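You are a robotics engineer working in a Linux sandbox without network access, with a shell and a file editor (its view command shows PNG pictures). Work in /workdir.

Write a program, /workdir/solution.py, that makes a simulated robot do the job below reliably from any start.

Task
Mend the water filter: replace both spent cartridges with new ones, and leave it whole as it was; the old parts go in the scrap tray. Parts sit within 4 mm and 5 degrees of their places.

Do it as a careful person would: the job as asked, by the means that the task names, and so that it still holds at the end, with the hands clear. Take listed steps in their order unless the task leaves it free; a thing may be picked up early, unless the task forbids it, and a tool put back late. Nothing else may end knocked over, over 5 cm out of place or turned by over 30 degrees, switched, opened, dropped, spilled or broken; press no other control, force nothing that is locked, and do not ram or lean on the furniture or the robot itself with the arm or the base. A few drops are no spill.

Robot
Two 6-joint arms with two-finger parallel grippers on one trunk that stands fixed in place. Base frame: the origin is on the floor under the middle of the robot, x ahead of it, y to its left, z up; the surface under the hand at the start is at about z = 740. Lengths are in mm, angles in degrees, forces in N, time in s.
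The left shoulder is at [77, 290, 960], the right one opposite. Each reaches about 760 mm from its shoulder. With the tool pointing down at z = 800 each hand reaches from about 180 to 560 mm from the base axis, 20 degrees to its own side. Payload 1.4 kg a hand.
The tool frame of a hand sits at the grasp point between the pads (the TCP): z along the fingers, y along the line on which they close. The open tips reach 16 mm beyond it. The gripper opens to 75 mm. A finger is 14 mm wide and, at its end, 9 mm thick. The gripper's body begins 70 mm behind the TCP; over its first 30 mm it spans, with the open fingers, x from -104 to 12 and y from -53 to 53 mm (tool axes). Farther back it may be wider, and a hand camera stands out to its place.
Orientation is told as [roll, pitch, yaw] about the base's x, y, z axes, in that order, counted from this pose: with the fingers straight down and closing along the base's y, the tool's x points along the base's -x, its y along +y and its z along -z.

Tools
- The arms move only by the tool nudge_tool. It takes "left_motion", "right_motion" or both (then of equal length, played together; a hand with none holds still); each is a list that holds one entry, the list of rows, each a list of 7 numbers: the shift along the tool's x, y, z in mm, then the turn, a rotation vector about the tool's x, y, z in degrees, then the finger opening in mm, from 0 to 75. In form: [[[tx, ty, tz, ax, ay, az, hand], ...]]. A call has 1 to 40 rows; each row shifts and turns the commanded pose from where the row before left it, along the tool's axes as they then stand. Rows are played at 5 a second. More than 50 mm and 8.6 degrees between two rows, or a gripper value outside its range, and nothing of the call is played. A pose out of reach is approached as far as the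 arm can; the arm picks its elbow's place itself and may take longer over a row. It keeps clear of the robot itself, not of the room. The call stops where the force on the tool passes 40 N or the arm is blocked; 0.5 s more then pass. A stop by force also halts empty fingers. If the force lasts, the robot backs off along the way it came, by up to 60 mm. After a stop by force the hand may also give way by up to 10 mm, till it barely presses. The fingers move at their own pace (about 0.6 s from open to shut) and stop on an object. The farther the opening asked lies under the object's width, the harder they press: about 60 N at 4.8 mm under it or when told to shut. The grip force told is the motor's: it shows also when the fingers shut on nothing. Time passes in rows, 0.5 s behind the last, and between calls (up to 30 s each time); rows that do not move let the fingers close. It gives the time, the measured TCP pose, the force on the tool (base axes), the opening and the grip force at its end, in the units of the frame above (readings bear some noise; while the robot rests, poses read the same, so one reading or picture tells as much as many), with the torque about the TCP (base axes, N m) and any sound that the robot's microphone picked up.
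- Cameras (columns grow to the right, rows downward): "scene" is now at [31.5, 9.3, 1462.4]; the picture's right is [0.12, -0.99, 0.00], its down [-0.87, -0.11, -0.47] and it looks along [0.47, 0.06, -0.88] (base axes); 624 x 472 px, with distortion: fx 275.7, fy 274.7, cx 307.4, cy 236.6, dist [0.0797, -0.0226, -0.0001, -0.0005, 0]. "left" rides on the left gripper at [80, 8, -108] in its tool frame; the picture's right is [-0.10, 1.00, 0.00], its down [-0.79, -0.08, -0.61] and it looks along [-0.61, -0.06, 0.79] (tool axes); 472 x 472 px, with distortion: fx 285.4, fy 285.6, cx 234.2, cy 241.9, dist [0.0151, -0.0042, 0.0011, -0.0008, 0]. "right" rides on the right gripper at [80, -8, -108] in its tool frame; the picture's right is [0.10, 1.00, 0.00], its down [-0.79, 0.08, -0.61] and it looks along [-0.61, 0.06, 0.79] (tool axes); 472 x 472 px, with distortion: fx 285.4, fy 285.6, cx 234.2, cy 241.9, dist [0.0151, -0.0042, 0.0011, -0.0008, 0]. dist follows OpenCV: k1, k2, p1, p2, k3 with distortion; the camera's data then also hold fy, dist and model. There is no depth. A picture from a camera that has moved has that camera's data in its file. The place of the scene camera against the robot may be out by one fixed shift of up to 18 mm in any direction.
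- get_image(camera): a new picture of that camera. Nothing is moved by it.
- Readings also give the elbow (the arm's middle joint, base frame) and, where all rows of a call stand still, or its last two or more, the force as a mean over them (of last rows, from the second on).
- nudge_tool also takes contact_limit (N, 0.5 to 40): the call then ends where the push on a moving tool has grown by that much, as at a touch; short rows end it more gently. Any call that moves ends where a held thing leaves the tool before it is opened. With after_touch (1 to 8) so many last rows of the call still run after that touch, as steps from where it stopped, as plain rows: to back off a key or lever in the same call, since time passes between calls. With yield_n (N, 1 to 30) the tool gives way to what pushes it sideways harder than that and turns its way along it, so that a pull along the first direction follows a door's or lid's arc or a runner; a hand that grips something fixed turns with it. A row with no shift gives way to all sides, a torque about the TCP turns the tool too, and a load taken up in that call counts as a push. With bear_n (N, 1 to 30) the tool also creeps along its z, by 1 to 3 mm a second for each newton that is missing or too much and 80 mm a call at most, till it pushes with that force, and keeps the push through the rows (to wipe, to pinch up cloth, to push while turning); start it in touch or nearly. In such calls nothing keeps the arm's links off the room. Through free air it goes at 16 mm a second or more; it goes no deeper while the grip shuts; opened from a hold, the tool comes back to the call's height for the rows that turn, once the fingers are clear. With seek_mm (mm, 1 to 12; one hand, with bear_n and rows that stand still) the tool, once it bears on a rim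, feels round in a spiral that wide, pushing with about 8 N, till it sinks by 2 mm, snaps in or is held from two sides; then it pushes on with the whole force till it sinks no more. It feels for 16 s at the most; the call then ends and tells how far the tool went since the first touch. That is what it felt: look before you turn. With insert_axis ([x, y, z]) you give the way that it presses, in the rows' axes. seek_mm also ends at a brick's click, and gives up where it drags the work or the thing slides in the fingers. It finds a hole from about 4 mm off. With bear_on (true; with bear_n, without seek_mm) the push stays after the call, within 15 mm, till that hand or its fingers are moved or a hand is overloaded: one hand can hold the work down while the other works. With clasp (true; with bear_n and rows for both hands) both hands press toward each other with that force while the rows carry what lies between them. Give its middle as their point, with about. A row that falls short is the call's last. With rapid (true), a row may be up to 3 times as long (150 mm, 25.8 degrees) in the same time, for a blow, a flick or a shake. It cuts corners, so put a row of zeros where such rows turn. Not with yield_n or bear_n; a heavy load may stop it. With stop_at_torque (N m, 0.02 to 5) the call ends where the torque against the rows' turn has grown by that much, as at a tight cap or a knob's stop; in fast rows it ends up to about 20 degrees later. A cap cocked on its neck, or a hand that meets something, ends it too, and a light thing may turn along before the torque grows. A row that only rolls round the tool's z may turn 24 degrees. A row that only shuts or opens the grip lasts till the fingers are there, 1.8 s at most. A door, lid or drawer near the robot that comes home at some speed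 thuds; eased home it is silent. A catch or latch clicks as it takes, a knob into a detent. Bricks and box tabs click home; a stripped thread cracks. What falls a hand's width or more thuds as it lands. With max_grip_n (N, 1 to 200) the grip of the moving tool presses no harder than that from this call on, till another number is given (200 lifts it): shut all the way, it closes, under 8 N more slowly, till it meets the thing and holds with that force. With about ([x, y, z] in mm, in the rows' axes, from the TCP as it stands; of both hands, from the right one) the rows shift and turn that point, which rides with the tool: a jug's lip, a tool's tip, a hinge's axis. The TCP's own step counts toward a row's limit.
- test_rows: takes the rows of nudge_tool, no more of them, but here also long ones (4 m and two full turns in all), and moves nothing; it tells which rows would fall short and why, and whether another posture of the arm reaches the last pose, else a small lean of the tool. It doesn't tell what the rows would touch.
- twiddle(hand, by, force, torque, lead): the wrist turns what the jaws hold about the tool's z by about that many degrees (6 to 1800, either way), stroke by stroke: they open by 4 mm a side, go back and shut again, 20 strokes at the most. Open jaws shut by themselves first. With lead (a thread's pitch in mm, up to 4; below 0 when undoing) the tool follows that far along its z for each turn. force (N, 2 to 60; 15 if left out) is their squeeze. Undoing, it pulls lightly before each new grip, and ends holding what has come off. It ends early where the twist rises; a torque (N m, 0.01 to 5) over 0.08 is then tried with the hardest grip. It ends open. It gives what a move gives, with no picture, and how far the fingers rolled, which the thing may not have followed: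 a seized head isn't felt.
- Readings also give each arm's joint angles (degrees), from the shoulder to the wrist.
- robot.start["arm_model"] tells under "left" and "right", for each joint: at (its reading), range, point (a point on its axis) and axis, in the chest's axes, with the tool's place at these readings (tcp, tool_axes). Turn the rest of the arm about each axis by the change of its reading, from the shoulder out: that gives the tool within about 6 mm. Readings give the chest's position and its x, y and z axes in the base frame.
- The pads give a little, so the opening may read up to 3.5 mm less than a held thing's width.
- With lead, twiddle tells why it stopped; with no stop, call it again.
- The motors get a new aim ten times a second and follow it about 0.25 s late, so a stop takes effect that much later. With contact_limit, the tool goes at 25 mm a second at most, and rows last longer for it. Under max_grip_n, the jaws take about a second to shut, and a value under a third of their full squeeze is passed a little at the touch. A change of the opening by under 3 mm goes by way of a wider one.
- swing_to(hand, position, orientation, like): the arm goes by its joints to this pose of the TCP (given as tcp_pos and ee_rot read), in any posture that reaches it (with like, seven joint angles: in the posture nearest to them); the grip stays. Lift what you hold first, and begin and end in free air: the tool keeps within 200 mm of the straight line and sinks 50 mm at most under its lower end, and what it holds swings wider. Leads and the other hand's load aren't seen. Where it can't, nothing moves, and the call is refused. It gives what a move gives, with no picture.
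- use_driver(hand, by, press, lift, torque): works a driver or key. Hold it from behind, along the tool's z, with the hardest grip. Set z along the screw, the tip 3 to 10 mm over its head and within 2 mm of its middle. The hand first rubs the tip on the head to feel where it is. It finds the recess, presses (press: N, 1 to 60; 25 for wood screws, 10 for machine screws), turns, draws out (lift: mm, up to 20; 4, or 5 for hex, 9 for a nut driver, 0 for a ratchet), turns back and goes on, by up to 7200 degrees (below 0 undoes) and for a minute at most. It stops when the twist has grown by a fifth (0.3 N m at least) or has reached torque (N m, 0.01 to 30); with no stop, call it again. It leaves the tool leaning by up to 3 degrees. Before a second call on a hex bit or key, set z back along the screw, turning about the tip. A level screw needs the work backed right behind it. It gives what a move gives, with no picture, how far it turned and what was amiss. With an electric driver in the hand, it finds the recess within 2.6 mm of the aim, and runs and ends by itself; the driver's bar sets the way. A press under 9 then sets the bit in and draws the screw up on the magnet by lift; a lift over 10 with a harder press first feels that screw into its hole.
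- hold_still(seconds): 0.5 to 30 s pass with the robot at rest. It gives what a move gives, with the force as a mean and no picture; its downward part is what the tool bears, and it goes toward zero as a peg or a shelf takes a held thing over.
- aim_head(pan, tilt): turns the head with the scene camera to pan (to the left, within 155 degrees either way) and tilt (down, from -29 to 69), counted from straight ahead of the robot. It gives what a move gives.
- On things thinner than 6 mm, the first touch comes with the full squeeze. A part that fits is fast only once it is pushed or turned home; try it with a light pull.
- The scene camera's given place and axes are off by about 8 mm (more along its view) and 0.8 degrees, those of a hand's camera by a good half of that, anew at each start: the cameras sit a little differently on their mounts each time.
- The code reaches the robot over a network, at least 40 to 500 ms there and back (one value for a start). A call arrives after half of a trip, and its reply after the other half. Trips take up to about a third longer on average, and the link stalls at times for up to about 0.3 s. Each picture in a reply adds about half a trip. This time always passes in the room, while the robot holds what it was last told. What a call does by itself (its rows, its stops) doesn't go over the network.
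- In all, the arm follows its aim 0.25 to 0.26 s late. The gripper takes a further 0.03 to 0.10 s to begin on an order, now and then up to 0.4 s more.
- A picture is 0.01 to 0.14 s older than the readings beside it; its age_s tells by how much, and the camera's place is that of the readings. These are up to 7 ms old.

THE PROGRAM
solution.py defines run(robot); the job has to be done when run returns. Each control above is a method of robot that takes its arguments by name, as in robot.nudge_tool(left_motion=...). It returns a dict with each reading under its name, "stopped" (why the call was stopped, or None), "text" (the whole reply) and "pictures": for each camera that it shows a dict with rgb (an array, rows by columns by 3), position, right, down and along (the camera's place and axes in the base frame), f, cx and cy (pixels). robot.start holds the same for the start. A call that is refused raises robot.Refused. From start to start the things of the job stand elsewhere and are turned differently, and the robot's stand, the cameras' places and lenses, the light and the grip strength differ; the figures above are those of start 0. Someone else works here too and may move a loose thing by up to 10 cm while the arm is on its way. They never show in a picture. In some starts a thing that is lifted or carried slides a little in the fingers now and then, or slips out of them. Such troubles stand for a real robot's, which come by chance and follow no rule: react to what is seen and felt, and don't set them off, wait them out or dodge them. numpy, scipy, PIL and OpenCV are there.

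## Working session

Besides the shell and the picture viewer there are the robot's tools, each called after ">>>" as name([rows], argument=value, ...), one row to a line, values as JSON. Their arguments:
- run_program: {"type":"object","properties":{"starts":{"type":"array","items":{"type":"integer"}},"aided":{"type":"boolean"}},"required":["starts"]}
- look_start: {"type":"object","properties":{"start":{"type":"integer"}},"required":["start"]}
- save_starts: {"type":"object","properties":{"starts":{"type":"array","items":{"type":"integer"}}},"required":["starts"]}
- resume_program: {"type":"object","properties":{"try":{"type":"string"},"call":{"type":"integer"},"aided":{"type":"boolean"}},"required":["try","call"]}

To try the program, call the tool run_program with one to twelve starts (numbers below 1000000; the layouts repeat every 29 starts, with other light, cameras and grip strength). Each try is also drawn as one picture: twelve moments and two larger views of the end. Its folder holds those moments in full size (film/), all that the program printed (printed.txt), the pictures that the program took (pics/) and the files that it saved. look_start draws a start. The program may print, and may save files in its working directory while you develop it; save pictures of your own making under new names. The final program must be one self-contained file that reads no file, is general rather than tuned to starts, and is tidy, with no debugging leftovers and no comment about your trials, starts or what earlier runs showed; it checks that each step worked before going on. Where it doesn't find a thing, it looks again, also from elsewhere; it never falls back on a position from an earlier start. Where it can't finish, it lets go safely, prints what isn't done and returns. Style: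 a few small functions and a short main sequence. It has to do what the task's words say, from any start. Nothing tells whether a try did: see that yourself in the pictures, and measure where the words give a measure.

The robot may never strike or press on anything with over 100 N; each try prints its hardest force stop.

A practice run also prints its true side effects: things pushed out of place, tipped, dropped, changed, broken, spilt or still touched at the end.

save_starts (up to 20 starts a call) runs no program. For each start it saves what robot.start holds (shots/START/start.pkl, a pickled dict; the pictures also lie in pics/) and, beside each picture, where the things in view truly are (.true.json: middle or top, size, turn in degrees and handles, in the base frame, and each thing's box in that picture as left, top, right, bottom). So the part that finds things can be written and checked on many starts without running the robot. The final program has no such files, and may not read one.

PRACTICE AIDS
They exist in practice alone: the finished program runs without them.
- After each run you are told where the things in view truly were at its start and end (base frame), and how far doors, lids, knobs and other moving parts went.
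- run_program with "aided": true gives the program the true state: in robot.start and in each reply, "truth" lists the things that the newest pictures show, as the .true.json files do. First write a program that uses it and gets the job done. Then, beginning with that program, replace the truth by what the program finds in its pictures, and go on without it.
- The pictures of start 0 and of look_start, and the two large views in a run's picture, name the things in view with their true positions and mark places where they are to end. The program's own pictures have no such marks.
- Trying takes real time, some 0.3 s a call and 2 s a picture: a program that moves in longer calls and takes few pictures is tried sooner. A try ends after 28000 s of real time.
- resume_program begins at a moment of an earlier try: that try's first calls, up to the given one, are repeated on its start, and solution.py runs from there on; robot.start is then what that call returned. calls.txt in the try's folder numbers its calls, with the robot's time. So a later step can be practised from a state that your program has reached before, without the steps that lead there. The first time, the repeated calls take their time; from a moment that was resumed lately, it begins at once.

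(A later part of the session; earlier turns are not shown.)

```bash
cd /workdir && sed -n 1,520p lib.py
```

```text
"""Replace the two spent cartridges of the water filter and put its hood back.

The cameras fit outline models of the parts (pictures, sight). One Kalman filter turns
these fits into the places of the parts and into a calibration of the two arms (map).
Grips, viewpoints and ways are chosen from the map (planning, handling). Each step of
the job is checked, and tried again in another way after a trouble; see run at the end.

Lengths are in mm, angles in degrees, forces in N; poses are 4 x 4 matrices.
"""
import itertools
from collections import namedtuple
from contextlib import suppress

import cv2
import numpy as np
from numpy.linalg import inv, norm
from scipy.linalg import block_diag
from scipy.spatial import ConvexHull
from scipy.spatial.transform import Rotation

TABLE = 740.0
UP = np.array([0.0, 0.0, 1.0])
SIDES = {"left": 1, "right": -1}
DIRECTIONS = np.array([(np.cos(rise) * np.cos(angle), np.cos(rise) * np.sin(angle), np.sin(rise))
                       for rise in np.radians(np.arange(-90, 91, 10))
                       for angle in np.linspace(0, 2 * np.pi, 1 + int(59 * np.cos(rise)), endpoint=False)])


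class Trouble(Exception):
    """A step did not work."""


# ---------------------------------------------------------------- geometry

def turn(x=0.0, y=0.0, z=0.0):
    """The pose that turns by this rotation vector."""
    pose = np.eye(4)
    pose[:3, :3] = cv2.Rodrigues(np.radians([x, y, z]))[0]
    return pose


def shift(x=0.0, y=0.0, z=0.0):
    pose = np.eye(4)
    pose[:3, 3] = x, y, z
    return pose


def from_six(six):
    return shift(*six[:3]) @ turn(*six[3:])


def to_six(pose):
    """The shift and the rotation vector of a pose."""
    return np.r_[pose[:3, 3], np.degrees(cv2.Rodrigues(pose[:3, :3].copy())[0].ravel())]


def apply(pose, points):
    return np.asarray(points) @ pose[:3, :3].T + pose[:3, 3]


def backed(poses, *distances):
    """For each tool pose, those that lie these distances behind it."""
    return np.asarray(poses)[..., None, :, :] @ np.array([shift(z=-distance) for distance in distances])


def bearing(vector):
    return np.degrees(np.arctan2(vector[1], vector[0]))


def lean(pose):
    """The angle between a pose's z axis and the vertical."""
    return np.degrees(np.arccos(np.clip(pose[2, 2], -1, 1)))


def between(start, end, step=35.0, angle=6.0):
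    """Poses along the straight way from start to end, without the start."""
    way, spin = end[:3, 3] - start[:3, 3], to_six(inv(start) @ end)[3:]
    count = int(max(1, np.ceil(norm(way) / step), np.ceil(norm(spin) / angle)))
    return [shift(*way * k / count) @ start @ turn(*spin * k / count) for k in range(1, count + 1)]


# -------------------------------------------------------------- kinematics

DOWN = np.diag([-1.0, 1.0, -1.0, 1.0])
WRIST = np.array([-44.0, 0.0, -166.3])
LOWEST = np.array([-148.0, -75.0, 24.0, -88.0, 2.0, -118.0])
HIGHEST = np.array([173.0, 118.0, 150.0, 88.0, 178.0, 118.0])


def tool_at(point, heading, tilt):
    """A tool pose with level jaws whose fingers are tilted from straight down toward the heading."""
    return shift(*point) @ turn(z=heading) @ turn(y=-tilt) @ DOWN


def shoulder(side):
    return np.array([60.0, 300.0 * SIDES[side], 960.0])


def chain(side, q):
    """The tool's pose at these joint angles, and a point on and the axis of each joint."""
    sign = SIDES[side]
    links = [shoulder(side), (20, 0, 0), (0, 0, 264), (245, 0, 60), (0, 0, -74), (0, 0, 0)]
    axes = np.array([(0, 0, -sign), (0, 1, 0), (0, 1, 0), (0, 1, 0), (sign, 0, 0), (0, 0, sign)], float)
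    pose, points = np.eye(4), []
    for k, angle in enumerate(q - np.array([0, 0, 90, 90, 90, 0])):
        pose = pose @ shift(*links[k]) @ turn(*axes[k] * angle)
        points.append(pose[:3, 3])
        axes[k] = pose[:3, :3] @ axes[k]
    return pose @ DOWN @ shift(*-WRIST), np.array(points), axes


def angles(side, poses):
    """The joint angles for one or many tool poses; beyond reach the elbow comes out straight."""
    sign, axes = SIDES[side], np.moveaxis((poses @ DOWN)[..., :3, :3], (-2, -1), (0, 1))
    x, y, z = np.moveaxis(poses[..., :3, :] @ np.r_[WRIST, 1] - shoulder(side), -1, 0)
    swing = np.arctan2(y, x)
    ahead = np.cos(swing) * axes[0] + np.sin(swing) * axes[1]
    across = np.cos(swing) * axes[1] - np.sin(swing) * axes[0]
    pitch = np.arctan2(ahead[2], axes[2, 2])
    out, up = np.hypot(x, y) - 20 + 74 * np.sin(pitch), z + 74 * np.cos(pitch)
    upper, fore = 264.0, np.hypot(245, 60)
    bend = np.arccos(np.clip((out ** 2 + up ** 2 - upper ** 2 - fore ** 2) / (2 * upper * fore), -1, 1))
    lift = np.arctan2(out, up) - np.arctan2(fore * np.sin(bend), upper + fore * np.cos(bend))
    elbow = bend + np.arctan2(60, 245)
    aside, roll = np.arcsin(np.clip(-across[2], -1, 1)), np.arctan2(across[0], across[1])
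    joints = [-sign * swing, lift, elbow, pitch - lift - elbow + np.pi, np.pi / 2 + sign * aside, sign * roll]
    return np.degrees(np.stack(joints, -1))


def levers(side, q, point):
    """The torque on each joint, in N m, for each N along x, y and z at a point of the tool."""
    pose, points, axes = chain(side, q)
    return np.cross(axes, apply(pose, point) - points) / 1000


def read_tool(reply, side):
    roll, pitch, yaw = reply[side + "_ee_rot"]
    return shift(*reply[side + "_tcp_pos"]) @ turn(z=yaw) @ turn(y=pitch) @ turn(x=roll) @ DOWN


# ------------------------------------------------------------------ shapes
# A solid is the convex hull of its corners. The looks of a thing are solids with a colour,
# its bulk is what the arms keep clear of, and its stances are the ways it may rest on the
# table: (pose, turns about the vertical, spread).

Kind = namedtuple("Kind", "looks bulk stances weight", defaults=[0])


def lathe(*rings, x=0.0, count=40):
    """An upright round solid from rings (radius, height)."""
    around = (np.arange(count) + 0.5) * 2 * np.pi / count
    return np.vstack([np.c_[x + r * np.cos(around), r * np.sin(around), np.full(count, z)] for r, z in rings])


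def slab(length, width, bottom, top, radius, taper=0.0):
    """A block with rounded upright edges."""
    corners = lathe((radius - taper, bottom), (radius, top), count=16)
    corners[:, :2] += np.sign(corners[:, :2]) * (length / 2 - radius, width / 2 - radius)
    return corners


def box(xs, ys, zs):
    return np.array(list(itertools.product(xs, ys, zs)), float)


def rod(start, end, radius):
    ball = lathe((0.5, -0.87), (1, 0), (0.5, 0.87), count=8) * radius
    return np.vstack([ball + start, ball + end])


def jaws(parts, opening):
    """The solids of both fingers, from those of one."""
    return [(np.array(part) + (0, opening / 2, 0)) * (1, side, 1) for part in parts for side in (1, -1)]


def cartridge(colour):
    """A cartridge, counted from the middle of its cap."""
    looks = [(lathe((21.7, -8.1), (21.7, 5.9), (19.4, 8.4)), "blue"), (lathe((21.8, -84.7), (21.8, -8.1)), colour)]
    stances = [(shift(z=100.5), [0], (12, 12, 4, 0.7, 0.7, 0)),
               (shift(z=23) @ turn(y=90), range(0, 360, 20), (3, 12, 12, 12, 4, 0))]
    stances += [(shift(z=height) @ turn(y=angle), range(0, 360, 20), (12, 12, 12, 12, 12, 0))
                for height, angle in ((48, 70), (76, 45), (60, 90))]
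    stances += [(shift(z=138), [0], (12, 12, 8, 6, 6, 0))]
    return Kind(looks, [lathe((22, -84), (22, 8.5), count=16), lathe((7, -100.5), (7, -84), count=8)], stances, 1.0)


def leaflet():
    """The leaning card with the two blue circles of its drawing; the wall stands behind it."""
    card = shift(0, -94, 1) @ turn(x=61)
    circles = [(apply(card, lathe((19.5, 0), x=x) + (0, 67, 0)), "blue") for x in (48.5, 116.5)]
    sheet = apply(card, box((-210, 210), (0, 303), [0]))
    bulk = [np.vstack([sheet, box((-210, 210), [97], [0])]), box((-900, 900), (120, 200), (0, 700))]
    return Kind(circles + [(sheet, "white")], bulk, [(np.eye(4), range(-114, -60, 6), FLAT)])


FLAT = (15, 15, 0.3, 0.1, 0.1, 8)
NUDGED = (2, 2, 0, 0, 0, 1.5)
SOCKETS = [shift(37, 0, 130.5), shift(-37, 0, 130.5)]
HOOD_SEAT = shift(z=30)
KINDS = {
    "tray": Kind([(slab(141, 171, 0, 29, 13.5, taper=2.6), "red")],
                 [box((x * 64, x * 71), (-86, 86), (0, 30)) for x in (1, -1)]
                 + [box((-71, 71), (y * 79, y * 86), (0, 30)) for y in (1, -1)],
                 [(np.eye(4), range(0, 360, 12), FLAT)]),
    "filter": Kind([(lathe((20.6, 41.6), (20.6, 44.9), x=x), "blue") for x in (37, -37)]
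                   + [(slab(125.2, 50.4, 30.4, 41.6, 0.3), "grey")],
                   [box((-82, 126), (-45, 45), (0, 30)), box((-63, 63), (-25, 25), (30, 45)),
                    box((93, 107), (-56, 28), (30, 177))],
                   [(np.eye(4), range(-160, -15, 8), FLAT)]),
    "hood": Kind([(slab(59, 12, 121, 139, 2), "black"), (slab(134, 58.5, 0, 119.2, 3), "clear")],
                 [box((-30, 30), (-7, 7), (121, 139)), box((-68, 68), (-30, 30), (0, 121))],
                 [(np.eye(4), range(0, 360, 10), (15, 15, 1, 0.3, 0.3, 8)),
                  (shift(z=40), range(0, 360, 10), (15, 15, 15, 8, 8, 8))]
                 + [(shift(z=29.3) @ turn(x=x), range(0, 360, 12), (15, 6, 15, 6, 8, 6)) for x in (90, -90)], 2.0),
    "leaflet": leaflet(),
    "holder": Kind([(slab(151, 71, 0, 5, 2), "grey")],
                   [box((-75, 75), (-35, 35), (0, 5))] + [lathe((17, 5), (17, 22), x=x, count=12) for x in (37, -37)],
                   [(np.eye(4), range(0, 360, 12), FLAT)]),
    "spent": cartridge("brown"),
    "fresh": cartridge("white"),
}

FINGER_LOOKS = [[(8, 0, 13.8), (8, 2.2, 13.8), (0.8, 0, 15.6), (0.8, 1.2, 15.6), (-5.2, 0, 13.7),
                 (8, 7.2, -13.7), (8, 1, -13.7), (-21, 0.5, -2.2)],
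                [(8, 9.1, -17.7), (8, 22.8, -50.7), (8, 12, -50.7), (8, 4, -17.7)]]
FINGER_WAIST = [(8, 0, -14), (8, 7.5, -14), (-33, 0, -14), (-33, 3, -14)]
FINGER_BULK = [[(8, 0, 14), (8, 2.5, 14), (1, 0, 16), (-5, 0, 14)] + FINGER_WAIST,
               FINGER_WAIST + [(8, 23, -51), (8, 23, -70), (8, 2, -70), (-84, 2, -64)]]
CAMERA = box((58, 102), (-28, 28), (-130, -90))
HAND_BULK = [box((-104, 12), (-56, 56), (-100, -60)), box((-84, 0), (-42, 42), (-200, -100)),
             box((0, 70), (-15, 15), (-135, -105)), CAMERA]


def kind_of(name):
    return KINDS[name.split()[0]]


def extents(solids, directions):
    """How far each solid reaches in each direction."""
    starts = np.cumsum([0] + [len(solid) for solid in solids[:-1]])
    return np.maximum.reduceat(np.float32(np.vstack(solids) @ directions.T), starts)


def gap(solids, others):
    """A lower bound on the distance between two sets of solids; below zero where they overlap."""
    return (-extents(others, -DIRECTIONS)[None] - extents(solids, DIRECTIONS)[:, None]).max(2).min()


def hand_bulk(pose, opening):
    return [apply(pose, solid) for solid in jaws(FINGER_BULK, opening) + HAND_BULK]


def arm_bulk(side, pose, opening):
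    """The solids of an arm whose tool is at this pose: fingers, hand, wrist, forearm, upper arm."""
    _, (_, base, elbow, pitch, wrist, _), axes = chain(side, angles(side, pose))
    knuckle = elbow + np.cross(pitch - elbow, axes[2]) / 4
    motor = wrist + axes[4] * SIDES[side] * 70
    links = [rod(wrist, motor, 40), rod(pitch, wrist, 52), rod(knuckle, pitch, 46), rod(base, elbow, 55)]
    return hand_bulk(pose, opening) + links


# ---------------------------------------------------------------- pictures

CONTRAST = {"blue": (-1, 0, 1), "red": (1, -1, 0), "brown": (0, 0, 0), "black": (-0.33, -0.34, -0.33),
            "grey": (-0.33, -0.34, -0.33), "white": (0, 0, 0), "clear": (-1.5, 0.8, 0.5)}
COLOURS = list(CONTRAST)
PALE = [COLOURS.index("white"), COLOURS.index("clear")]
BLUR = 0.4
Fit = namedtuple("Fit", "pose information vector shown agreed")


def camera_pose(picture):
    pose = shift(*picture["position"])
    pose[:3, :3] = Rotation.from_matrix(np.c_[picture["right"], picture["down"], picture["along"]]).as_matrix()
    return pose


def colour_masks(image):
    """Which of the colours each pixel may be."""
    red, green, blue = np.moveaxis(np.log(image + 0.03), 2, 0)
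    light, plain = image.mean(2), np.abs(blue - red) < 0.33
    masks = {"blue": blue - red > 0.33, "red": red - green > 0.6, "black": light < 0.4,
             "brown": (red - blue > 0.05) & (red - green < 0.55) & (light < 0.75), "white": plain & (light > 0.4),
             "grey": plain & (blue - red > 0.02) & (light < 0.85), "clear": light > 0}
    return np.array([masks[colour] for colour in COLOURS])


def contrast(change, colours):
    """How plainly a change of colour, from outside to inside, marks the edge of solids of these colours."""
    ways = np.array(list(CONTRAST.values()))[colours, None]
    return np.where(ways.any(2), (change * ways).sum(2), norm(change, axis=2) / 1.8)


class View:
    """A picture with its colours scaled so that the table is about 1, 1, 1."""

    def __init__(self, camera, picture):
        self.camera, self.told = camera, camera_pose(picture)
        self.focal = np.array([picture["f"], picture.get("fy", picture["f"])])
        self.centre = np.array([picture["cx"], picture["cy"]])
        self.dist = np.array(picture.get("dist", np.zeros(5)), float)
        rgb = picture["rgb"].astype(np.float32)
        light = rgb.mean(2)
        self.image = cv2.GaussianBlur(rgb / np.median(rgb[light >= np.percentile(light, 70)], 0), (0, 0), 0.7)
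        self.masks = colour_masks(self.image)
        self.hidden = np.pad(np.zeros_like(light, np.uint8)[3:-3, 3:-3], 3, constant_values=1)

    def project(self, points):
        """The pixels of points in the camera's frame."""
        flat = points[..., :2] / np.maximum(points[..., 2:], 5)
        square = np.minimum((flat ** 2).sum(-1, keepdims=True), 2.5)
        k1, k2, p1, p2 = self.dist[:4]
        skew = np.array([p2, p1])
        bent = flat * (1 + k1 * square + k2 * square ** 2 + 2 * (flat @ skew)[..., None]) + square * skew
        return bent * self.focal + self.centre

    def ray(self, pixel):
        """The direction, in the camera's frame, in which a pixel looks."""
        lens = np.array([[self.focal[0], 0, self.centre[0]], [0, self.focal[1], self.centre[1]], [0, 0, 1]])
        return np.r_[cv2.undistortPoints(np.array([[pixel]], float), lens, self.dist).ravel(), 1]

    def cells(self, pixels):
        """The rows and columns of pixels, kept within the picture."""
        return tuple(np.clip(pixels[:, ::-1].round().astype(int), 0, np.array(self.hidden.shape) - 1).T)

    def shows(self, colours, pixels):
        """May each pixel be of its colour?"""
        return self.masks[(colours, *self.cells(pixels))]

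    def paint(self, mask, points):
        """Mark a solid, with a little rim, in a mask."""
        if points[:, 2].max() > 15:
            pixels = np.clip(self.project(points[points[:, 2] > 15]), -3000, 3000)
            hull = cv2.convexHull(pixels.round().astype(np.int32))
            cv2.fillConvexPoly(mask, hull, 1)
            cv2.polylines(mask, [hull], True, 1, 3)


def layered(view, pose, looks, others, hidden):
    """The solids of a thing, each with its colour and the mask of what is hidden at its depth."""
    solids = [(apply(pose, corners), k) for k, (corners, _) in enumerate(looks)]
    solids += [(points, None) for points in others]
    hidden, layers = hidden.copy(), [None] * len(looks)
    for points, k in sorted(solids, key=lambda solid: norm(solid[0], axis=1).max()):
        if k is not None:
            layers[k] = (looks[k][0], COLOURS.index(looks[k][1]), hidden.copy())
        if all(layers):
            return layers
        if k is None or looks[k][1] != "clear":
            view.paint(hidden, points)


def unclear(pose, corners, colour, spots):
    """Which spots lie in the shadow under a dark solid, or on a top face seen so flat that it mirrors the room."""
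    top, eye = corners[:, 2].max(), -pose[:3, 3] @ pose[:3, :3]
    flat = -0.05 < (eye[2] - top) / norm(eye - corners[0]) < 0.28
    return flat & (spots[:, 2] > top - 0.1) | (colour not in PALE) & (spots[:, 2] == 0)


def outline(view, pose, layers):
    """The visible outline of a thing: points on it, their normals in the picture, their colours and solids."""
    found = [(np.zeros((0, 3)), np.zeros((0, 2)), np.zeros(0, int), np.zeros(0, int))]
    for index, (corners, colour, hidden) in enumerate(layers):
        points = apply(pose, corners)
        if points[:, 2].min() < 15:
            continue
        flat = points[:, :2] / points[:, 2:] * view.focal
        ring = cv2.convexHull(flat.astype(np.float32), returnPoints=False).ravel()
        ring = np.r_[ring, ring[0]]
        length = np.r_[0, np.cumsum(norm(np.diff(flat[ring], axis=0), axis=1))]
        along = np.arange(1, length[-1], max(2.5, length[-1] / 150))
        edge = np.searchsorted(length, along) - 1
        first, second = ring[edge], ring[edge + 1]
        part = (along - length[edge]) / (length[edge + 1] - length[edge])
        part = part * points[first, 2] / (part * points[first, 2] + (1 - part) * points[second, 2])
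        spots = corners[first] + (corners[second] - corners[first]) * part[:, None]
        normals = (flat[second] - flat[first])[:, ::-1] * (1, -1)
        normals /= norm(normals, axis=1)[:, None]
        free = (hidden[view.cells(view.project(apply(pose, spots)))] == 0) & ~unclear(pose, corners, colour, spots)
        found.append((spots[free], normals[free], np.full(free.sum(), colour), np.full(free.sum(), index)))
    return [np.concatenate(column) for column in zip(*found)]


def edges(view, pixels, normals, colours, reach):
    """How far out along each normal the picture's edge of that colour lies, and how plain it is (0 to 1)."""
    steps = np.arange(-reach - 1, reach + 1.01, 0.5)
    lines = (pixels[:, None] + normals[:, None] * steps[:, None]).astype(np.float32)
    profile = cv2.remap(view.image, lines, None, cv2.INTER_LINEAR, borderMode=cv2.BORDER_REPLICATE)
    slope = contrast(profile[:, :-2] - profile[:, 2:], colours)
    before, here, after, steps = slope[:, :-2], slope[:, 1:-1], slope[:, 2:], steps[2:-2]
    peaks = np.where((here >= before) & (here > after), here, 0)
    best = np.arange(len(pixels)), np.argmax(peaks * np.exp(-0.7 * (steps / reach) ** 2), 1)
    bend = np.minimum(before[best] - 2 * here[best] + after[best], -1e-6)
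    offsets = steps[best[1]] + np.clip(0.25 * (before[best] - after[best]) / bend, -0.5, 0.5)
    inside = view.shows(colours, pixels + normals * (offsets - 2)[:, None])
    return offsets, np.clip((peaks[best] - 0.008) / 0.025, 0, 1) * inside


def fit(view, guess, looks, others, doubt, reach):
    """Snap a thing onto the picture's edges, from a guess with the covariance doubt.

    Gives its pose in the camera's frame, what the picture alone says of a step from there
    (information matrix and vector), and for each solid how many outline points show and agree.
    The seventh number of the step is how far blur moves the edges of dark solids.
    """
    step, firm = np.zeros(7), block_diag(inv(doubt + np.eye(6) * 1e-4), 1 / BLUR ** 2)
    for reach in [*np.geomspace(reach, 2, 2 + int(2.5 * np.log(reach / 2))), 2]:
        pose = guess @ from_six(step[:6])
        spots, normals, colours, solids = outline(view, pose, layered(view, pose, looks, others, view.hidden))
        if len(spots) < 15:
            return Fit(pose, np.zeros((6, 6)), np.zeros(6), np.zeros(len(looks)), np.zeros(len(looks)))
        pixels = view.project(apply(pose, spots))
        offsets, plain = edges(view, pixels, normals, colours, reach)
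        tried = [view.project(apply(guess @ from_six(step[:6] + small), spots)) for small in np.eye(6) * 0.1]
        slopes = np.c_[((np.array(tried) - pixels) * normals).sum(-1).T * 10, ~np.isin(colours, PALE)]
        target = offsets + slopes[:, :6] @ step[:6]
        for width in (reach, 0.3 * reach, 0.3 * reach, 0.3 * reach):
            weights = plain / (1 + ((target - slopes @ step) / width) ** 2) / (0.5 * reach) ** 2
            matrix = (slopes.T * weights) @ slopes + firm
            step = np.linalg.solve(matrix, (slopes.T * weights) @ target)
    agree = (np.abs(target - slopes @ step) < 1) & (plain > 0.3)
    return Fit(guess @ from_six(step[:6]), inv(inv(matrix)[:6, :6]) - firm[:6, :6], firm[:6, :6] @ step[:6],
               np.bincount(solids, minlength=len(looks)), np.bincount(solids, agree, len(looks)))


# --------------------------------------------------------------------- map

PLAY = np.array([1.2, 1.2, 1.2, 0.3, 0.3, 0.3])


class Map:
    """A Kalman filter over six numbers for each name: the errors of the arms and cameras, the poses of things.

    The pose of a thing counts from its carrier: the filter, a hand, or (None) the room.
    """

    def __init__(self, start):
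        self.first, self.slot, self.carrier, self.mount = {}, {}, {}, {}
        self.mean, self.cov = np.zeros(0), np.zeros((0, 0))
        self.joints, self.width = {side: np.zeros(6) for side in SIDES}, {}
        self.put("scene", (12, 12, 15, 0.8, 0.8, 0.8))
        for side in SIDES:
            self.mount[side] = inv(read_tool(start, side)) @ camera_pose(start["pictures"][side])
            self.put(side + " camera", (3.5, 3.5, 6, 0.3, 0.3, 0.3))
            self.put(side + " foot", (5, 5, 3, 0.25, 0.25, 0.3), turn(y=-0.85))
            self.put(side + " joints", (0.4, 0.5, 0.6, 2, 2.5, 2))
            self.put(side + " sag", (0.01, 1, 1.5, 2.5, 4, 2), mean=(0, 0.3, 0.5, 2, 6, 0))
            self.put(side + " play", PLAY)
        self.note(start)

    def note(self, reply):
        """Take the readings of a reply. The play of an arm, the rest of its error, changes as it moves."""
        for side in SIDES:
            q, slot = angles(side, read_tool(reply, side)), self.slot[side + " play"]
            kept = np.exp(-norm(q - self.joints[side]) / 30)
            self.mean[slot] *= kept
            self.cov[slot] *= kept
            self.cov[:, slot] *= kept
            self.loosen(side + " play", PLAY * np.sqrt(1 - kept ** 2))
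            self.joints[side], self.width[side] = q, reply[side + "_width"]

    def put(self, name, spread, pose=np.eye(4), mean=0):
        """Begin anew with the numbers of a name."""
        if name not in self.slot:
            self.slot[name] = np.arange(6) + len(self.mean)
            self.mean, self.cov = np.pad(self.mean, (0, 6)), np.pad(self.cov, (0, 6))
        slot = self.slot[name]
        self.first[name], self.mean[slot] = pose, mean
        self.cov[slot], self.cov[:, slot] = 0, 0
        self.loosen(name, spread)

    def loosen(self, name, spread):
        """Be less sure of the numbers of a name."""
        self.cov[self.slot[name], self.slot[name]] += np.square(spread)

    def numbers(self, name):
        return self.mean[self.slot[name]]

    def pose(self, name):
        return self.first[name] @ from_six(self.numbers(name))

    def set(self, name, spread, place, carrier=None):
        """Record that a thing is at this place in the room, and what carries it."""
        self.put(name, spread, inv(self.place(carrier)) @ place)
        self.carrier[name] = carrier

    def take(self, name, side, grip):
        """Record that a hand holds a thing with the tool at this pose from it."""
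        self.set(name, (1, 1, 1, 0.7, 0.7, 0.7), self.place(side) @ inv(grip), side)

    def let_go(self, name):
        self.set(name, np.full(6, 3), self.place(name))

    def slides(self, name):
        """The two steps by which a held thing gives most easily: downward, and round the line of the jaws."""
        pose, down = self.pose(name), -self.place(self.carrier[name])[2, :3] * (1, 0, 1)
        return np.array([to_six(inv(pose) @ motion @ pose) for motion in (shift(*down), turn(y=1))])

    def give(self, name, amount):
        """Allow for a held thing having given by this much."""
        slides, slot = self.slides(name), self.slot[name]
        self.cov[np.ix_(slot, slot)] += slides.T @ slides * amount ** 2
        self.loosen(name, np.hypot(0.17 * amount, np.repeat((0.2, 0.1), 3)))

    def place(self, name):
        """The pose of a thing or a tool in the room."""
        if name in SIDES:
            return self.tool(name, self.joints[name])
        return self.place(self.carrier[name]) @ self.pose(name) if name else np.eye(4)

    def load(self, carrier):
        """The things that a carrier bears."""
        return [name for name in self.carrier if self.carrier[name] == carrier]

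    def bulk(self, names):
        return [apply(self.place(name), solid) for name in names for solid in kind_of(name).bulk]

    def foot(self, side):
        """How an arm as a whole is displaced from where it is said to stand."""
        return shift(*shoulder(side)) @ self.pose(side + " foot") @ shift(*-shoulder(side))
```

```bash
cd /workdir && sed -n 520,1050p lib.py
```

```text
        return shift(*shoulder(side)) @ self.pose(side + " foot") @ shift(*-shoulder(side))

    def joint_errors(self, side, q):
        """By how much each joint truly is beyond its reading: a fixed offset, and sag under the hand's weight."""
        droop = -levers(side, q, (-35, 0, -95))[:, 2]
        return self.numbers(side + " joints") + self.numbers(side + " sag") * droop

    def tool(self, side, q):
        """Where the tool truly is when the joints read q."""
        return self.foot(side) @ chain(side, q + self.joint_errors(side, q))[0] @ self.pose(side + " play")

    def reading(self, side, pose):
        """What the joints read when the tool truly is at this pose."""
        q = angles(side, inv(self.foot(side)) @ pose @ inv(self.pose(side + " play")))
        return q - self.joint_errors(side, q)

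    def eye(self, view):
        """The pose of the camera of the newest view."""
        if view.camera == "scene":
            return view.told @ self.pose("scene")
        return self.place(view.camera) @ self.mount[view.camera] @ self.pose(view.camera + " camera")

    def expect(self, view, name):
        """The pose of a thing or a tool in a view, and how it changes with each number of the map.

        The errors of the camera's arm and of the carrier count, unless these are one and the same.
        """
        pose, slopes = inv(self.eye(view)) @ self.place(name), np.zeros((6, len(self.mean)))
        sources = {view.camera} ^ {self.carrier.get(name)}
        for key in self.slot:
            if key == name or key.split()[0] in sources:
                for index in self.slot[key]:
                    self.mean[index] += 0.05
                    slopes[:, index] = to_six(inv(self.eye(view) @ pose) @ self.place(name)) / 0.05
                    self.mean[index] -= 0.05
        return pose, slopes

    def learn(self, expected, slopes, found, limit=40):
        """Take in a fit, unless it is more of a surprise than the limit allows."""
        miss = to_six(inv(expected) @ found.pose)
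        blur = np.repeat([0.3 + 0.05 * norm(miss[:3]), 0.15 + 0.05 * norm(miss[3:])], 3)
        spread = slopes @ self.cov @ slopes.T + np.diag(blur ** 2)
        weight = inv(np.eye(6) + found.information @ spread)
        pull = weight @ (found.vector + found.information @ miss)
        surprise = pull @ (spread + inv(found.information + np.eye(6) * 1e-3)) @ pull
        if surprise > limit:
            return False
        gain = self.cov @ slopes.T
        self.mean = self.mean + gain @ pull
        self.cov = self.cov - gain @ weight @ found.information @ gain.T
        self.cov = (self.cov + self.cov.T) / 2
        return True


# ------------------------------------------------------------------- sight

SPENT, FRESH = ["spent 1", "spent 2"], ["fresh 1", "fresh 2"]
THINGS = ["filter", "tray", "leaflet", "holder", "hood"] + FRESH + SPENT
MOUNTED = dict(zip(SPENT + ["hood"], SOCKETS + [HOOD_SEAT]))
WEIGHTS = {"white": 0.5, "grey": 0.5, "clear": 0.2}
ENOUGH = 0.62
GRID = box(range(200, 700, 10), range(-850, 600, 10), [TABLE])


def quality(found, looks):
    """The share of an outline that the picture bears out; faint edges count less."""
    weights = np.array([WEIGHTS.get(colour, 1) for _, colour in looks])
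    return (found.agreed @ weights) / (found.shown @ weights + 6)


def onto_ray(pose, point, origin, ray):
    """Slide a pose over the table until a point of it lies on a ray."""
    point = apply(pose, point)
    return shift(*origin + ray * (point[2] - origin[2]) / min(ray[2], -0.01) - point) @ pose


def promise(view, pose, layers, depth):
    """A quick rating of a pose: are the colours right just inside its outline, and other outside?"""
    spots, normals, colours, _ = outline(view, pose, layers)
    pixels, step = view.project(apply(pose, spots)), normals * depth
    change = view.image[view.cells(pixels - step)] - view.image[view.cells(pixels + step)]
    plain = contrast(change[:, None], colours)[:, 0] > np.where(np.isin(colours, PALE), 0.04, 0.07)
    right = view.shows(colours, pixels - step) & plain
    return right.sum() / (len(right) + 3)


def telling(view, pose, looks, others, hidden):
    """The layers of a thing that have the colour by which it is sought."""
    layers = layered(view, pose, looks, others, hidden)
    return [layer for layer in layers if layer[1] == layers[0][1]]


def in_view(view, pose, looks, others):
    """Is most of the outline of a thing's telling solids unhidden?"""
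    shown = outline(view, pose, telling(view, pose, looks, others, view.hidden))[0]
    return len(shown) > 4 + 0.55 * len(outline(view, pose, telling(view, pose, looks, [], view.hidden * 0))[0])


class Sight:
    """Takes pictures and keeps the map up to date with them.

    It also knows which points of the grid were seen bare, and which things were missed where the map has them.
    """

    def __init__(self, robot, world):
        self.robot, self.map = robot, world
        self.bare, self.doubted, self.stray = np.zeros(len(GRID), bool), set(), 190
        self.tuned = {"scene"}

    def parts(self, name):
        """The things that move as one with this one, with their poses from it."""
        if name != "filter":
            return {name: np.eye(4)}
        mounted = {part: self.map.pose(part) for part in self.map.load(name)} if name in self.map.slot else MOUNTED
        return {**mounted, name: np.eye(4)}

    def looks(self, name):
        """The coloured solids of a thing and its parts, those of its telling colour first."""
        looks = [(apply(pose, corners), colour) for part, pose in self.parts(name).items()
                 for corners, colour in kind_of(part).looks]
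        return sorted(looks, key=lambda solid: solid[1] != kind_of(name).looks[0][1])

    def others(self, view, name, shade=None):
        """The solids of all other things in the camera's frame; with a shade, only those of that colour."""
        eye = inv(self.map.eye(view))
        places = {other: eye @ self.map.place(other) for other in self.map.carrier if other not in self.parts(name)}
        return [apply(places[other], corners) for other in places for corners, colour in kind_of(other).looks
                if colour == shade or not shade and colour != "clear"]

    def picture(self, camera):
        for side in SIDES:
            self.map.loosen(side + " play", PLAY / 4)
        return View(camera, self.robot.get_image(camera=camera)["pictures"][camera])

    def lock_on(self, view, name, looks, seeds, enough):
        """Fit something from several starts around where it is expected, and learn from the best fit."""
        expected, slopes = self.map.expect(view, name)
        doubt = slopes @ self.map.cov @ slopes.T * 4
        fits = [fit(view, seed @ expected, looks, [], doubt, 14) for seed in seeds]
        found = max(fits, key=lambda found: quality(found, looks))
        return quality(found, looks) > enough and self.map.learn(expected, slopes, found, 60)

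    def check_camera(self, side):
        """Find how a hand's camera sits, from the outline of its own fingers."""
        looks = [(corners, "black") for corners in jaws(FINGER_LOOKS, self.map.width[side])]
        seeds = [shift(*seed) for seed in itertools.product((-4, 4), (-4, 4), (-9, 0, 9))]
        return self.lock_on(self.picture(side), side, looks, seeds, 0.4)

    def tune(self, view):
        """An arm's errors are large at first: its camera is trusted only once it has found the filter."""
        if view.camera not in self.tuned:
            seeds = [turn(*seed) for seed in itertools.product(range(-8, 9, 4), repeat=2)]
            locked = "filter" in self.map.carrier and self.lock_on(view, "filter", self.looks("filter"), seeds, ENOUGH)
            if locked or self.search(view, "filter"):
                self.tuned.add(view.camera)
        return view.camera in self.tuned

    def hide_arms(self, view):
        eye = inv(self.map.eye(view))
        for side in SIDES:
            solids = arm_bulk(side, self.map.place(side), self.map.width[side])
            for solid in solids[:5] if side == view.camera else solids:
                view.paint(view.hidden, apply(eye, solid))

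    def note_bare_table(self, view):
        cells = view.cells(view.project(apply(inv(self.map.eye(view)), GRID)))
        white = view.masks[COLOURS.index("white")][cells] & (view.image[cells].mean(1) > 0.8)
        self.bare |= white & (view.hidden[cells] == 0)

    def look(self, camera, wanted=(), stray=190):
        """Take a picture, follow the things in it and seek the wanted ones that far around; gives the things seen."""
        view, self.stray = self.picture(camera), stray
        self.hide_arms(view)
        if not self.tune(view):
            return []
        known = [name for name in THINGS if name in self.map.carrier and self.map.carrier[name] != "filter"]
        scores = {name: self.follow(view, name) for name in known}
        seen = [name for name in scores if scores[name] == 1]
        for name in THINGS:
            if name not in seen and not self.map.carrier.get(name):
                due = name not in scores or self.should_show(view, name)
                missed = due and scores.get(name, 1) < 0.35
                if missed:
                    self.doubted.add(name)
                if (missed or name in wanted and (due or name in self.doubted)) and self.search(view, name):
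                    seen.append(name)
        self.doubted -= set(seen)
        self.note_bare_table(view)
        return [part for name in seen for part in self.parts(name)]

    def should_show(self, view, name):
        return in_view(view, inv(self.map.eye(view)) @ self.map.place(name), self.looks(name), self.others(view, name))

    def refit_slid(self, view, name, expected, doubt, found):
        """Try whether a held thing has slid or swung in the fingers; gives the better fit."""
        looks, others, slides = self.looks(name), self.others(view, name), self.map.slides(name)
        fits = [fit(view, expected @ from_six(seed @ slides), looks, others, doubt + slides.T @ slides * 30, 12)
                for seed in itertools.product((0, 7, 14, 22, 30), (-12, 0, 12))]
        slid = max(fits, key=lambda slid: quality(slid, looks))
        if quality(slid, looks) > max(quality(found, looks) + 0.12, 0.55):
            self.map.give(name, 10)
            return slid
        return found

    def follow(self, view, name):
        """Fit a thing where the map has it; gives 1 if it is there, else the quality of the fit."""
        looks, others, held = self.looks(name), self.others(view, name), self.map.carrier[name]
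        spread = kind_of(name).stances[0][2]
        if held:
            self.map.give(name, 0.7)
        expected, slopes = self.map.expect(view, name)
        doubt = slopes @ self.map.cov @ slopes.T * 4 + np.diag(spread) ** 2 / (400 if held else 50)
        reach = min(3 + np.sqrt(np.trace(doubt[:3, :3])) * view.focal[0] / norm(expected[:3, 3]) / 2, 16)
        found = fit(view, expected, looks, others, doubt, reach)
        if held == view.camera and quality(found, looks) < 0.8:
            found = self.refit_slid(view, name, expected, doubt, found)
        trusted = held or reach < 10 or in_view(view, found.pose, looks, others)
        if quality(found, looks) < (0.5 if held else ENOUGH) or not trusted:
            return quality(found, looks)
        if self.map.learn(expected, slopes, found):
            return 1
        if held in (None, view.camera):
            self.map.set(name, np.full(6, 4) if held else spread, self.map.place(name), held)
        return int(self.map.learn(*self.map.expect(view, name), found))

    def patches(self, view, name):
        """Rays to the patches of a thing's telling colour that nothing else accounts for, and their scale."""
        (corners, colour), eye = self.looks(name)[0], self.map.eye(view)
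        scale = np.ptp(corners, axis=0)[:2].mean() * view.focal[0] / max(eye[2, 3] - TABLE - 60, 100) / 4
        taken = view.hidden.copy()
        for points in self.others(view, name, colour):
            view.paint(taken, points)
        blurred = cv2.GaussianBlur(np.float32(view.masks[COLOURS.index(colour)] & (taken == 0)), (0, 0), scale)
        peaks = (blurred == cv2.dilate(blurred, np.ones((9, 9)))) & (blurred > 0.08) & (blurred < 0.97)
        peaks = sorted(np.argwhere(peaks), key=lambda peak: -blurred[tuple(peak)])
        return [eye[:3, :3] @ view.ray(peak[::-1]) for peak in peaks[:14]], scale

    def plausible(self, name, place):
        """A thing is on the table, not turned round or far from where the map has it, and no mere drawing."""
        known = self.map.place(name) if name in self.map.carrier else shift(*place[:3, 3]) @ turn(z=-90)
        near = norm((place - known)[:2, 3]) < self.stray and (name in SPENT + FRESH or place[:3, 0] @ known[:3, 0] > 0)
        real = name not in FRESH or "leaflet" in self.map.carrier
        return near and real and 150 < place[0, 3] < 850 and abs(place[1, 3]) < 850

    def candidates(self, view, name):
        """Fits of a thing in each of its stances on the patches of its colour: (score, fit, guess, spread)."""
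        looks, others, eye = self.looks(name), self.others(view, name), self.map.eye(view)
        rays, scale = self.patches(view, name)
        middles = [corners.mean(0) for corners, colour in looks if colour == looks[0][1]][:2]
        slack = 0.7 if view.camera in self.tuned else np.repeat((100, 16), 3)

        def rating(guess):
            return promise(view, guess, layered(view, guess, looks, [], view.hidden), 1 + scale / 3)

        for rank, (stance, turns, spread) in enumerate(kind_of(name).stances):
            guesses = [onto_ray(shift(z=TABLE) @ turn(z=angle) @ stance, middle, eye[:3, 3], ray)
                       for ray, middle, angle in itertools.product(rays, middles, turns)]
            guesses = [inv(eye) @ guess for guess in guesses if self.plausible(name, guess)]
            for guess in sorted(guesses, key=rating)[-8:]:
                found = fit(view, guess, looks, others, np.diag(np.square(spread) + slack), max(4, scale))
                yield quality(found, looks) - 0.03 * rank, found, eye @ guess, np.array(spread)

    def search(self, view, name):
        """Seek a thing anywhere in a view; gives whether it was found."""
        looks, others = self.looks(name), self.others(view, name)
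        fits = sorted(self.candidates(view, name), key=lambda item: -item[0])
        for score, found, guess, spread in fits:
            if (score > max(ENOUGH, fits[0][0] - 0.15) and in_view(view, found.pose, looks, others)
                    and self.has_room(name, self.map.eye(view) @ found.pose)
                    and promise(view, found.pose, telling(view, found.pose, looks, others, view.hidden), 2) > 0.6):
                return self.record(view, name, found, guess, spread)
        return False

    def has_room(self, name, place):
        """Could a thing be at this place without being inside another? The hood is hollow."""
        rest = [other for other in self.map.carrier if other not in self.parts(name) and "hood" not in (name, other)]
        return not rest or gap([apply(place, solid) for solid in kind_of(name).bulk], self.map.bulk(rest)) > -15

    def record(self, view, name, found, guess, spread):
        """Take in a thing found by a search: where the map had it after all, or at a new place."""
        if name in self.map.carrier and self.map.learn(*self.map.expect(view, name), found):
            return True
        parts, step = self.parts(name), to_six(inv(guess) @ self.map.eye(view) @ found.pose)
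        self.map.set(name, spread * np.where(spread > 5, 4, 1), guess @ from_six(step * (spread > 5)))
        for part in list(parts)[:-1]:
            self.map.set(part, np.zeros(6), self.map.place(name) @ parts[part], name)
        return self.map.learn(*self.map.expect(view, name), found, np.inf)


# ---------------------------------------------------------------- planning

FURNITURE = [box((-500, 1200), (-1500, 1500), (0, TABLE)), box((-70, 168), (-445, 445), (0, 890)),
             box((-70, 70), (-55, 55), (0, 1500))]
UNSEEN = {"filter": box((150, 900), (-900, 900), (0, 920)), "leaflet": box((590, 900), (-900, 900), (0, 1500))}
OTHER = {"left": "right", "right": "left"}
CHANCE = np.random.default_rng(0)


class Room:
    """What an arm has to keep clear of: furniture, things (without one), the other arm (at these poses)."""

    def __init__(self, world, side, without=None, others=None):
        self.map, self.side = world, side
        solids = FURNITURE + [UNSEEN[name] for name in UNSEEN if name not in world.carrier]
        solids += world.bulk([name for name in world.carrier if name != without and world.carrier[name] != side])
        normals = np.vstack([ConvexHull(solid).equations[:, :3] for solid in solids if len(solid) <= 8])
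        self.directions = np.vstack([DIRECTIONS, np.unique(-normals.round(3), axis=0)])
        for pose in others or [world.place(OTHER[side])]:
            solids += arm_bulk(OTHER[side], pose, world.width[OTHER[side]])
        self.bottoms = -extents(solids, -self.directions)

    def gap(self, pose, opening, load=()):
        """The room around the arm at this tool pose, and around the solids that it holds."""
        *solids, upper_arm = arm_bulk(self.side, pose, opening)
        reaches = extents(solids + [apply(pose, solid) for solid in load], self.directions)
        return min((self.bottoms[None] - reaches[:, None]).max(2).min(), gap([apply(pose, CAMERA)], [upper_arm]))

    def strain(self, poses):
        """The cost of tool poses for nearing the joints' limits and for a twisted wrist; infinite beyond reach."""
        q = angles(self.side, inv(self.map.foot(self.side)) @ poses) - self.map.numbers(self.side + " joints")
        slack = np.minimum(q - LOWEST, HIGHEST - q)
        limits = (6 / (np.abs(slack) + 4) + np.clip(15 - slack, 0, 15) ** 2 / 40).sum(-1)
        twist = (((q[..., 4:] - (90, 0)) / (70, 140)) ** 2).sum(-1)
        return np.where(slack.min(-1) < 1.5, np.inf, limits + twist)

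    def best(self, costs, paths, opening, load=()):
        """The cheapest of several paths of tool poses, as (cost, index); the cost is infinite if none will do."""
        costs, best = costs + self.strain(paths).max(1), (np.inf, None)
        for index in np.argsort(costs):
            room = 20.0
            for pose in paths[index]:
                if costs[index] + crowding(room) < best[0]:
                    room = min(room, self.gap(pose, opening, load))
            if costs[index] + crowding(room) < best[0]:
                best = costs[index] + crowding(room), index
        return best

    def route(self, goal, opening, load):
        """Joint readings that lead from where the arm is to a tool pose, with as much room as can be had."""
        ends = [self.map.joints[self.side], self.map.reading(self.side, goal)]
        poses = [self.map.tool(self.side, q) for q in ends]
        tight = [(pose[:3, 3], min(self.gap(pose, opening, load), 35)) for pose in poses]

        def free(start, end, share):
            steps = joint_steps(start, end, 2.0)
            for q in steps[::-4] + steps[-3::-4] + steps[-2::-2]:
                pose = self.map.tool(self.side, q)
                need = min([35] + [room + 0.25 * max(norm(pose[:3, 3] - point) - 15, 0) for point, room in tight])
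                if self.gap(pose, opening, load) < min(need * share, need - 2):
                    return False
            return True

        for share in (0.75, 0.5, 0.3):
            branches = [[ends[0]]], [[ends[1]]]
            for via in self.detours(*ends):
                paths = [next((path + [via] for path in known if free(path[-1], via, share)), None)
                         for known in branches]
                if all(paths):
                    stops = paths[0] + paths[1][-2::-1]
                    return [q for leg in zip(stops, stops[1:]) for q in joint_steps(*leg, 4.5)] or ends[1:]
                for path, known in zip(paths, branches):
                    known += [path] if path else []
        raise Trouble(f"the {self.side} arm finds no free way")

    def detours(self, start, end):
        """Postures to go by: the start itself, then ones over the straight way, then ones beside it."""
        yield start
        offsets = [(part, (-back, 0, up)) for up, back in ((50, 15), (25, 90), (60, 70), (120, 50), (160, 130))
                   for part in (0.5, 0, 1)]
        offsets += [(np.clip(CHANCE.uniform(-0.5, 1.4), 0, 1), CHANCE.uniform((-0.8, -0.7, 0), (0.3, 0.7, 1)) * size)
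                    for size in range(60, 260, 4)]
        for part, offset in offsets:
            pose = shift(*offset) @ self.map.tool(self.side, start + (end - start) * part)
            yield np.clip(self.map.reading(self.side, pose), LOWEST + 2, HIGHEST - 2)


def crowding(room):
    """The cost of having only so much room."""
    return np.inf if room < 2 else max(12 / room - 0.6, 0)


def joint_steps(start, end, step):
    """Postures from start to end, without the start; the wrist may turn faster than the arm."""
    count = int(np.ceil(np.max(np.abs(end - start) / (1, 1, 1, 1.5, 1.5, 1.8)) / step))
    return [start + (end - start) * k / count for k in range(1, count + 1)]


# -------------------------------------------------------------------- arms

FRICTION = np.array([0.25, 1.0, 0.8, 0.8, 0.55, 0.55])
FINE = np.array([0.08, 0.1, 0.12, 0.2, 0.2, 0.3])
STIFFNESS = np.radians([80, 80, 80, 10, 10, 10])
REST = {side: tool_at((250, 420 * sign, 1040), 30 * sign, 10) for side, sign in SIDES.items()}


class Arm:
    """Moves a tool to true poses. Each joint's command leads its aim by what friction and load hold back."""

    def __init__(self, robot, world, side):
        self.robot, self.map, self.side = robot, world, side
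        self.command, self.opening, self.heard = read_tool(robot.start, side), 75.0, ""
        self.lead = np.array([-FRICTION, FRICTION])

    def pose(self):
        return self.map.place(self.side)

    def held(self):
        return next(iter(self.map.load(self.side)), None)

    def send(self, aims):
        """Command these joint angles one after the other."""
        poses = [self.command]
        for q in aims:
            poses += between(poses[-1], chain(self.side, q)[0], 48, 8.4)
        for k in range(0, len(poses) - 1, 40):
            part = poses[k:k + 41]
            rows = [[*to_six(inv(start) @ end).tolist(), self.opening] for start, end in zip(part, part[1:])]
            reply = self.robot.nudge_tool(**{self.side + "_motion": [rows]})
            self.map.note(reply)
            self.command, self.heard = part[-1], self.heard + reply.get("heard", "")
            if reply["stopped"] or "out of reach" in reply["text"]:
                self.command = read_tool(reply, self.side)
                raise Trouble(f"the {self.side} arm was stopped")

    def bearing_up(self, q, force):
        """The command that has the tool bear this many N upward at these joint angles."""
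        return q + levers(self.side, q, (0, 0, 0))[:, 2] * force / STIFFNESS

    def follow(self, goals, fine=1.0):
        """Pass through these joint readings and come to rest at the last; gives which way each joint went."""
        q, ways, aims = self.map.joints[self.side], np.zeros(6), []
        weight = kind_of(self.held()).weight if self.held() else 0
        for goal in goals:
            going = np.abs(goal - q) > FINE * fine
            ways, q = np.where(going, np.sign(goal - q), ways), np.where(going, goal, q)
            rest = self.bearing_up(goal, weight) + self.lead.mean(0)
            aims.append(rest + ways * np.ptp(self.lead, axis=0) / 2)
        self.send(aims + aims[-1:] * 2 + [rest])
        return ways

    def move(self, pose, step=20.0):
        """Go to a pose in a straight line."""
        self.follow([self.map.reading(self.side, point) for point in between(self.pose(), pose, step)])

    def settle(self, pose, within=1.5, point=(0, 0, 0)):
        """Correct until a point of the tool is that near to where the pose has it."""
        goal = self.map.reading(self.side, pose)
        for _ in range(7):
            miss = (apply(self.pose(), point) - apply(pose, point)) * (1, 1, 0.5)
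            if max(norm(miss), norm(to_six(inv(pose) @ self.pose())[3:])) < within:
                return
            ways = self.follow([goal], within)
            short = np.clip(goal - self.map.joints[self.side], -0.6, 0.6)
            self.lead += short * np.where(ways == [[-1], [1]], 0.6, 0.3) * np.abs(ways)
            self.lead = np.clip(self.lead, FRICTION * [[-3.5], [-1.5]], FRICTION * [[1.5], [3.5]])

    def load(self):
        """The solids of what the hand holds, in the tool's frame."""
        return [apply(self.map.pose(name), solid) for name in self.map.load(self.side) for solid in kind_of(name).bulk]

    def travel(self, pose):
        """Go to a pose around whatever is in the way."""
        self.follow(Room(self.map, self.side).route(pose, self.map.width[self.side], self.load()))

    def rest(self):
        if norm(self.pose()[:3, 3] - REST[self.side][:3, 3]) > 40:
            self.travel(REST[self.side])

    def back_off(self):
        """Get out from between things: upward with a load, else backward."""
        room, pose = Room(self.map, self.side), self.pose()
        ways = [] if self.held() else [pose @ shift(z=-back) for back in (30, 60, 90)]
        ways += [shift(z=up) @ pose for up in range(20, 170, 20)]
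        ways = [pose] + [way for way in ways if room.strain(way) < np.inf]
        way = max(ways, key=lambda way: min(room.gap(way, self.map.width[self.side], self.load()), 15))
        if way is not pose:
            self.move(way)

    def push(self, force):
        """Press down with this many N; the arm may well report that it is blocked."""
        with suppress(Trouble):
            self.send([self.bearing_up(self.map.joints[self.side], -force) + self.lead.mean(0)] * 4)

    def press(self, aim, height, forces):
        """Lower a held thing to aim(height) and press ever harder, till it clicks or plainly stands on a rim.

        Gives how far it has stayed over aim(0).
        """
        self.heard = ""
        self.move(aim(height), 4)
        for force in forces:
            self.push(force)
            if "snap" in self.heard or force > 5 and self.pose()[2, 3] - aim(0)[2, 3] > 11:
                break
        self.push(0)
        return self.pose()[2, 3] - aim(0)[2, 3]

    def jaws(self, opening):
        self.opening = float(opening)
        self.send([angles(self.side, self.command)] * 4)


# ---------------------------------------------------------------- handling
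# A grip is a tool pose counted from the thing; passing is the cost of handing it on from there.
# A goal is a pose of the thing counted from its support; it comes down onto it from the height rise.

Grip = namedtuple("Grip", "cost pose width passing")
Goal = namedtuple("Goal", "cost support pose rise")
SPINS = np.array([turn(z=angle) for angle in range(0, 360, 15)])
ASIDES = (0, -8, 8, -17, 17)
STANDING = shift(z=100.5)
THICKNESS = 43
MAKESHIFT = 8
RISE, HOOD_RISE = 55, 126


def hood_grips():
    """By the ends or by the flanks of the handle; the odd tilts serve a hood that has fallen over."""
    tilts = [(tilt, abs(tilt - 25) / 30) for tilt in range(10, 61, 10)]
    tilts += [(tilt, MAKESHIFT) for tilt in (-50, -40, 75, 90)]
    return [Grip(cost + extra, tool_at((0, 0, 135), heading, tilt) @ shift(z=-7), width, np.inf)
            for heading, width, cost in ((90, 59, 0), (-90, 59, 0), (0, 13, 0.5), (180, 13, 0.5))
            for tilt, extra in tilts]


def cartridge_grips():
    """Just under the cap, or round the middle, which suits one that lies."""
    high = [Grip(abs(tilt - 35) / 30, tool_at((0, 0, -14), 0, tilt) @ shift(x=2), THICKNESS, 12)
            for tilt in (15, 25, 35, 45, 55, 70)]
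    low = [Grip(1.5, tool_at((0, 0, -50), 0, sign * tilt) @ shift(2, 0, -4), THICKNESS, 6)
           for tilt in (50, 65, 80, 95, 110, 125) for sign in (1, -1)]
```

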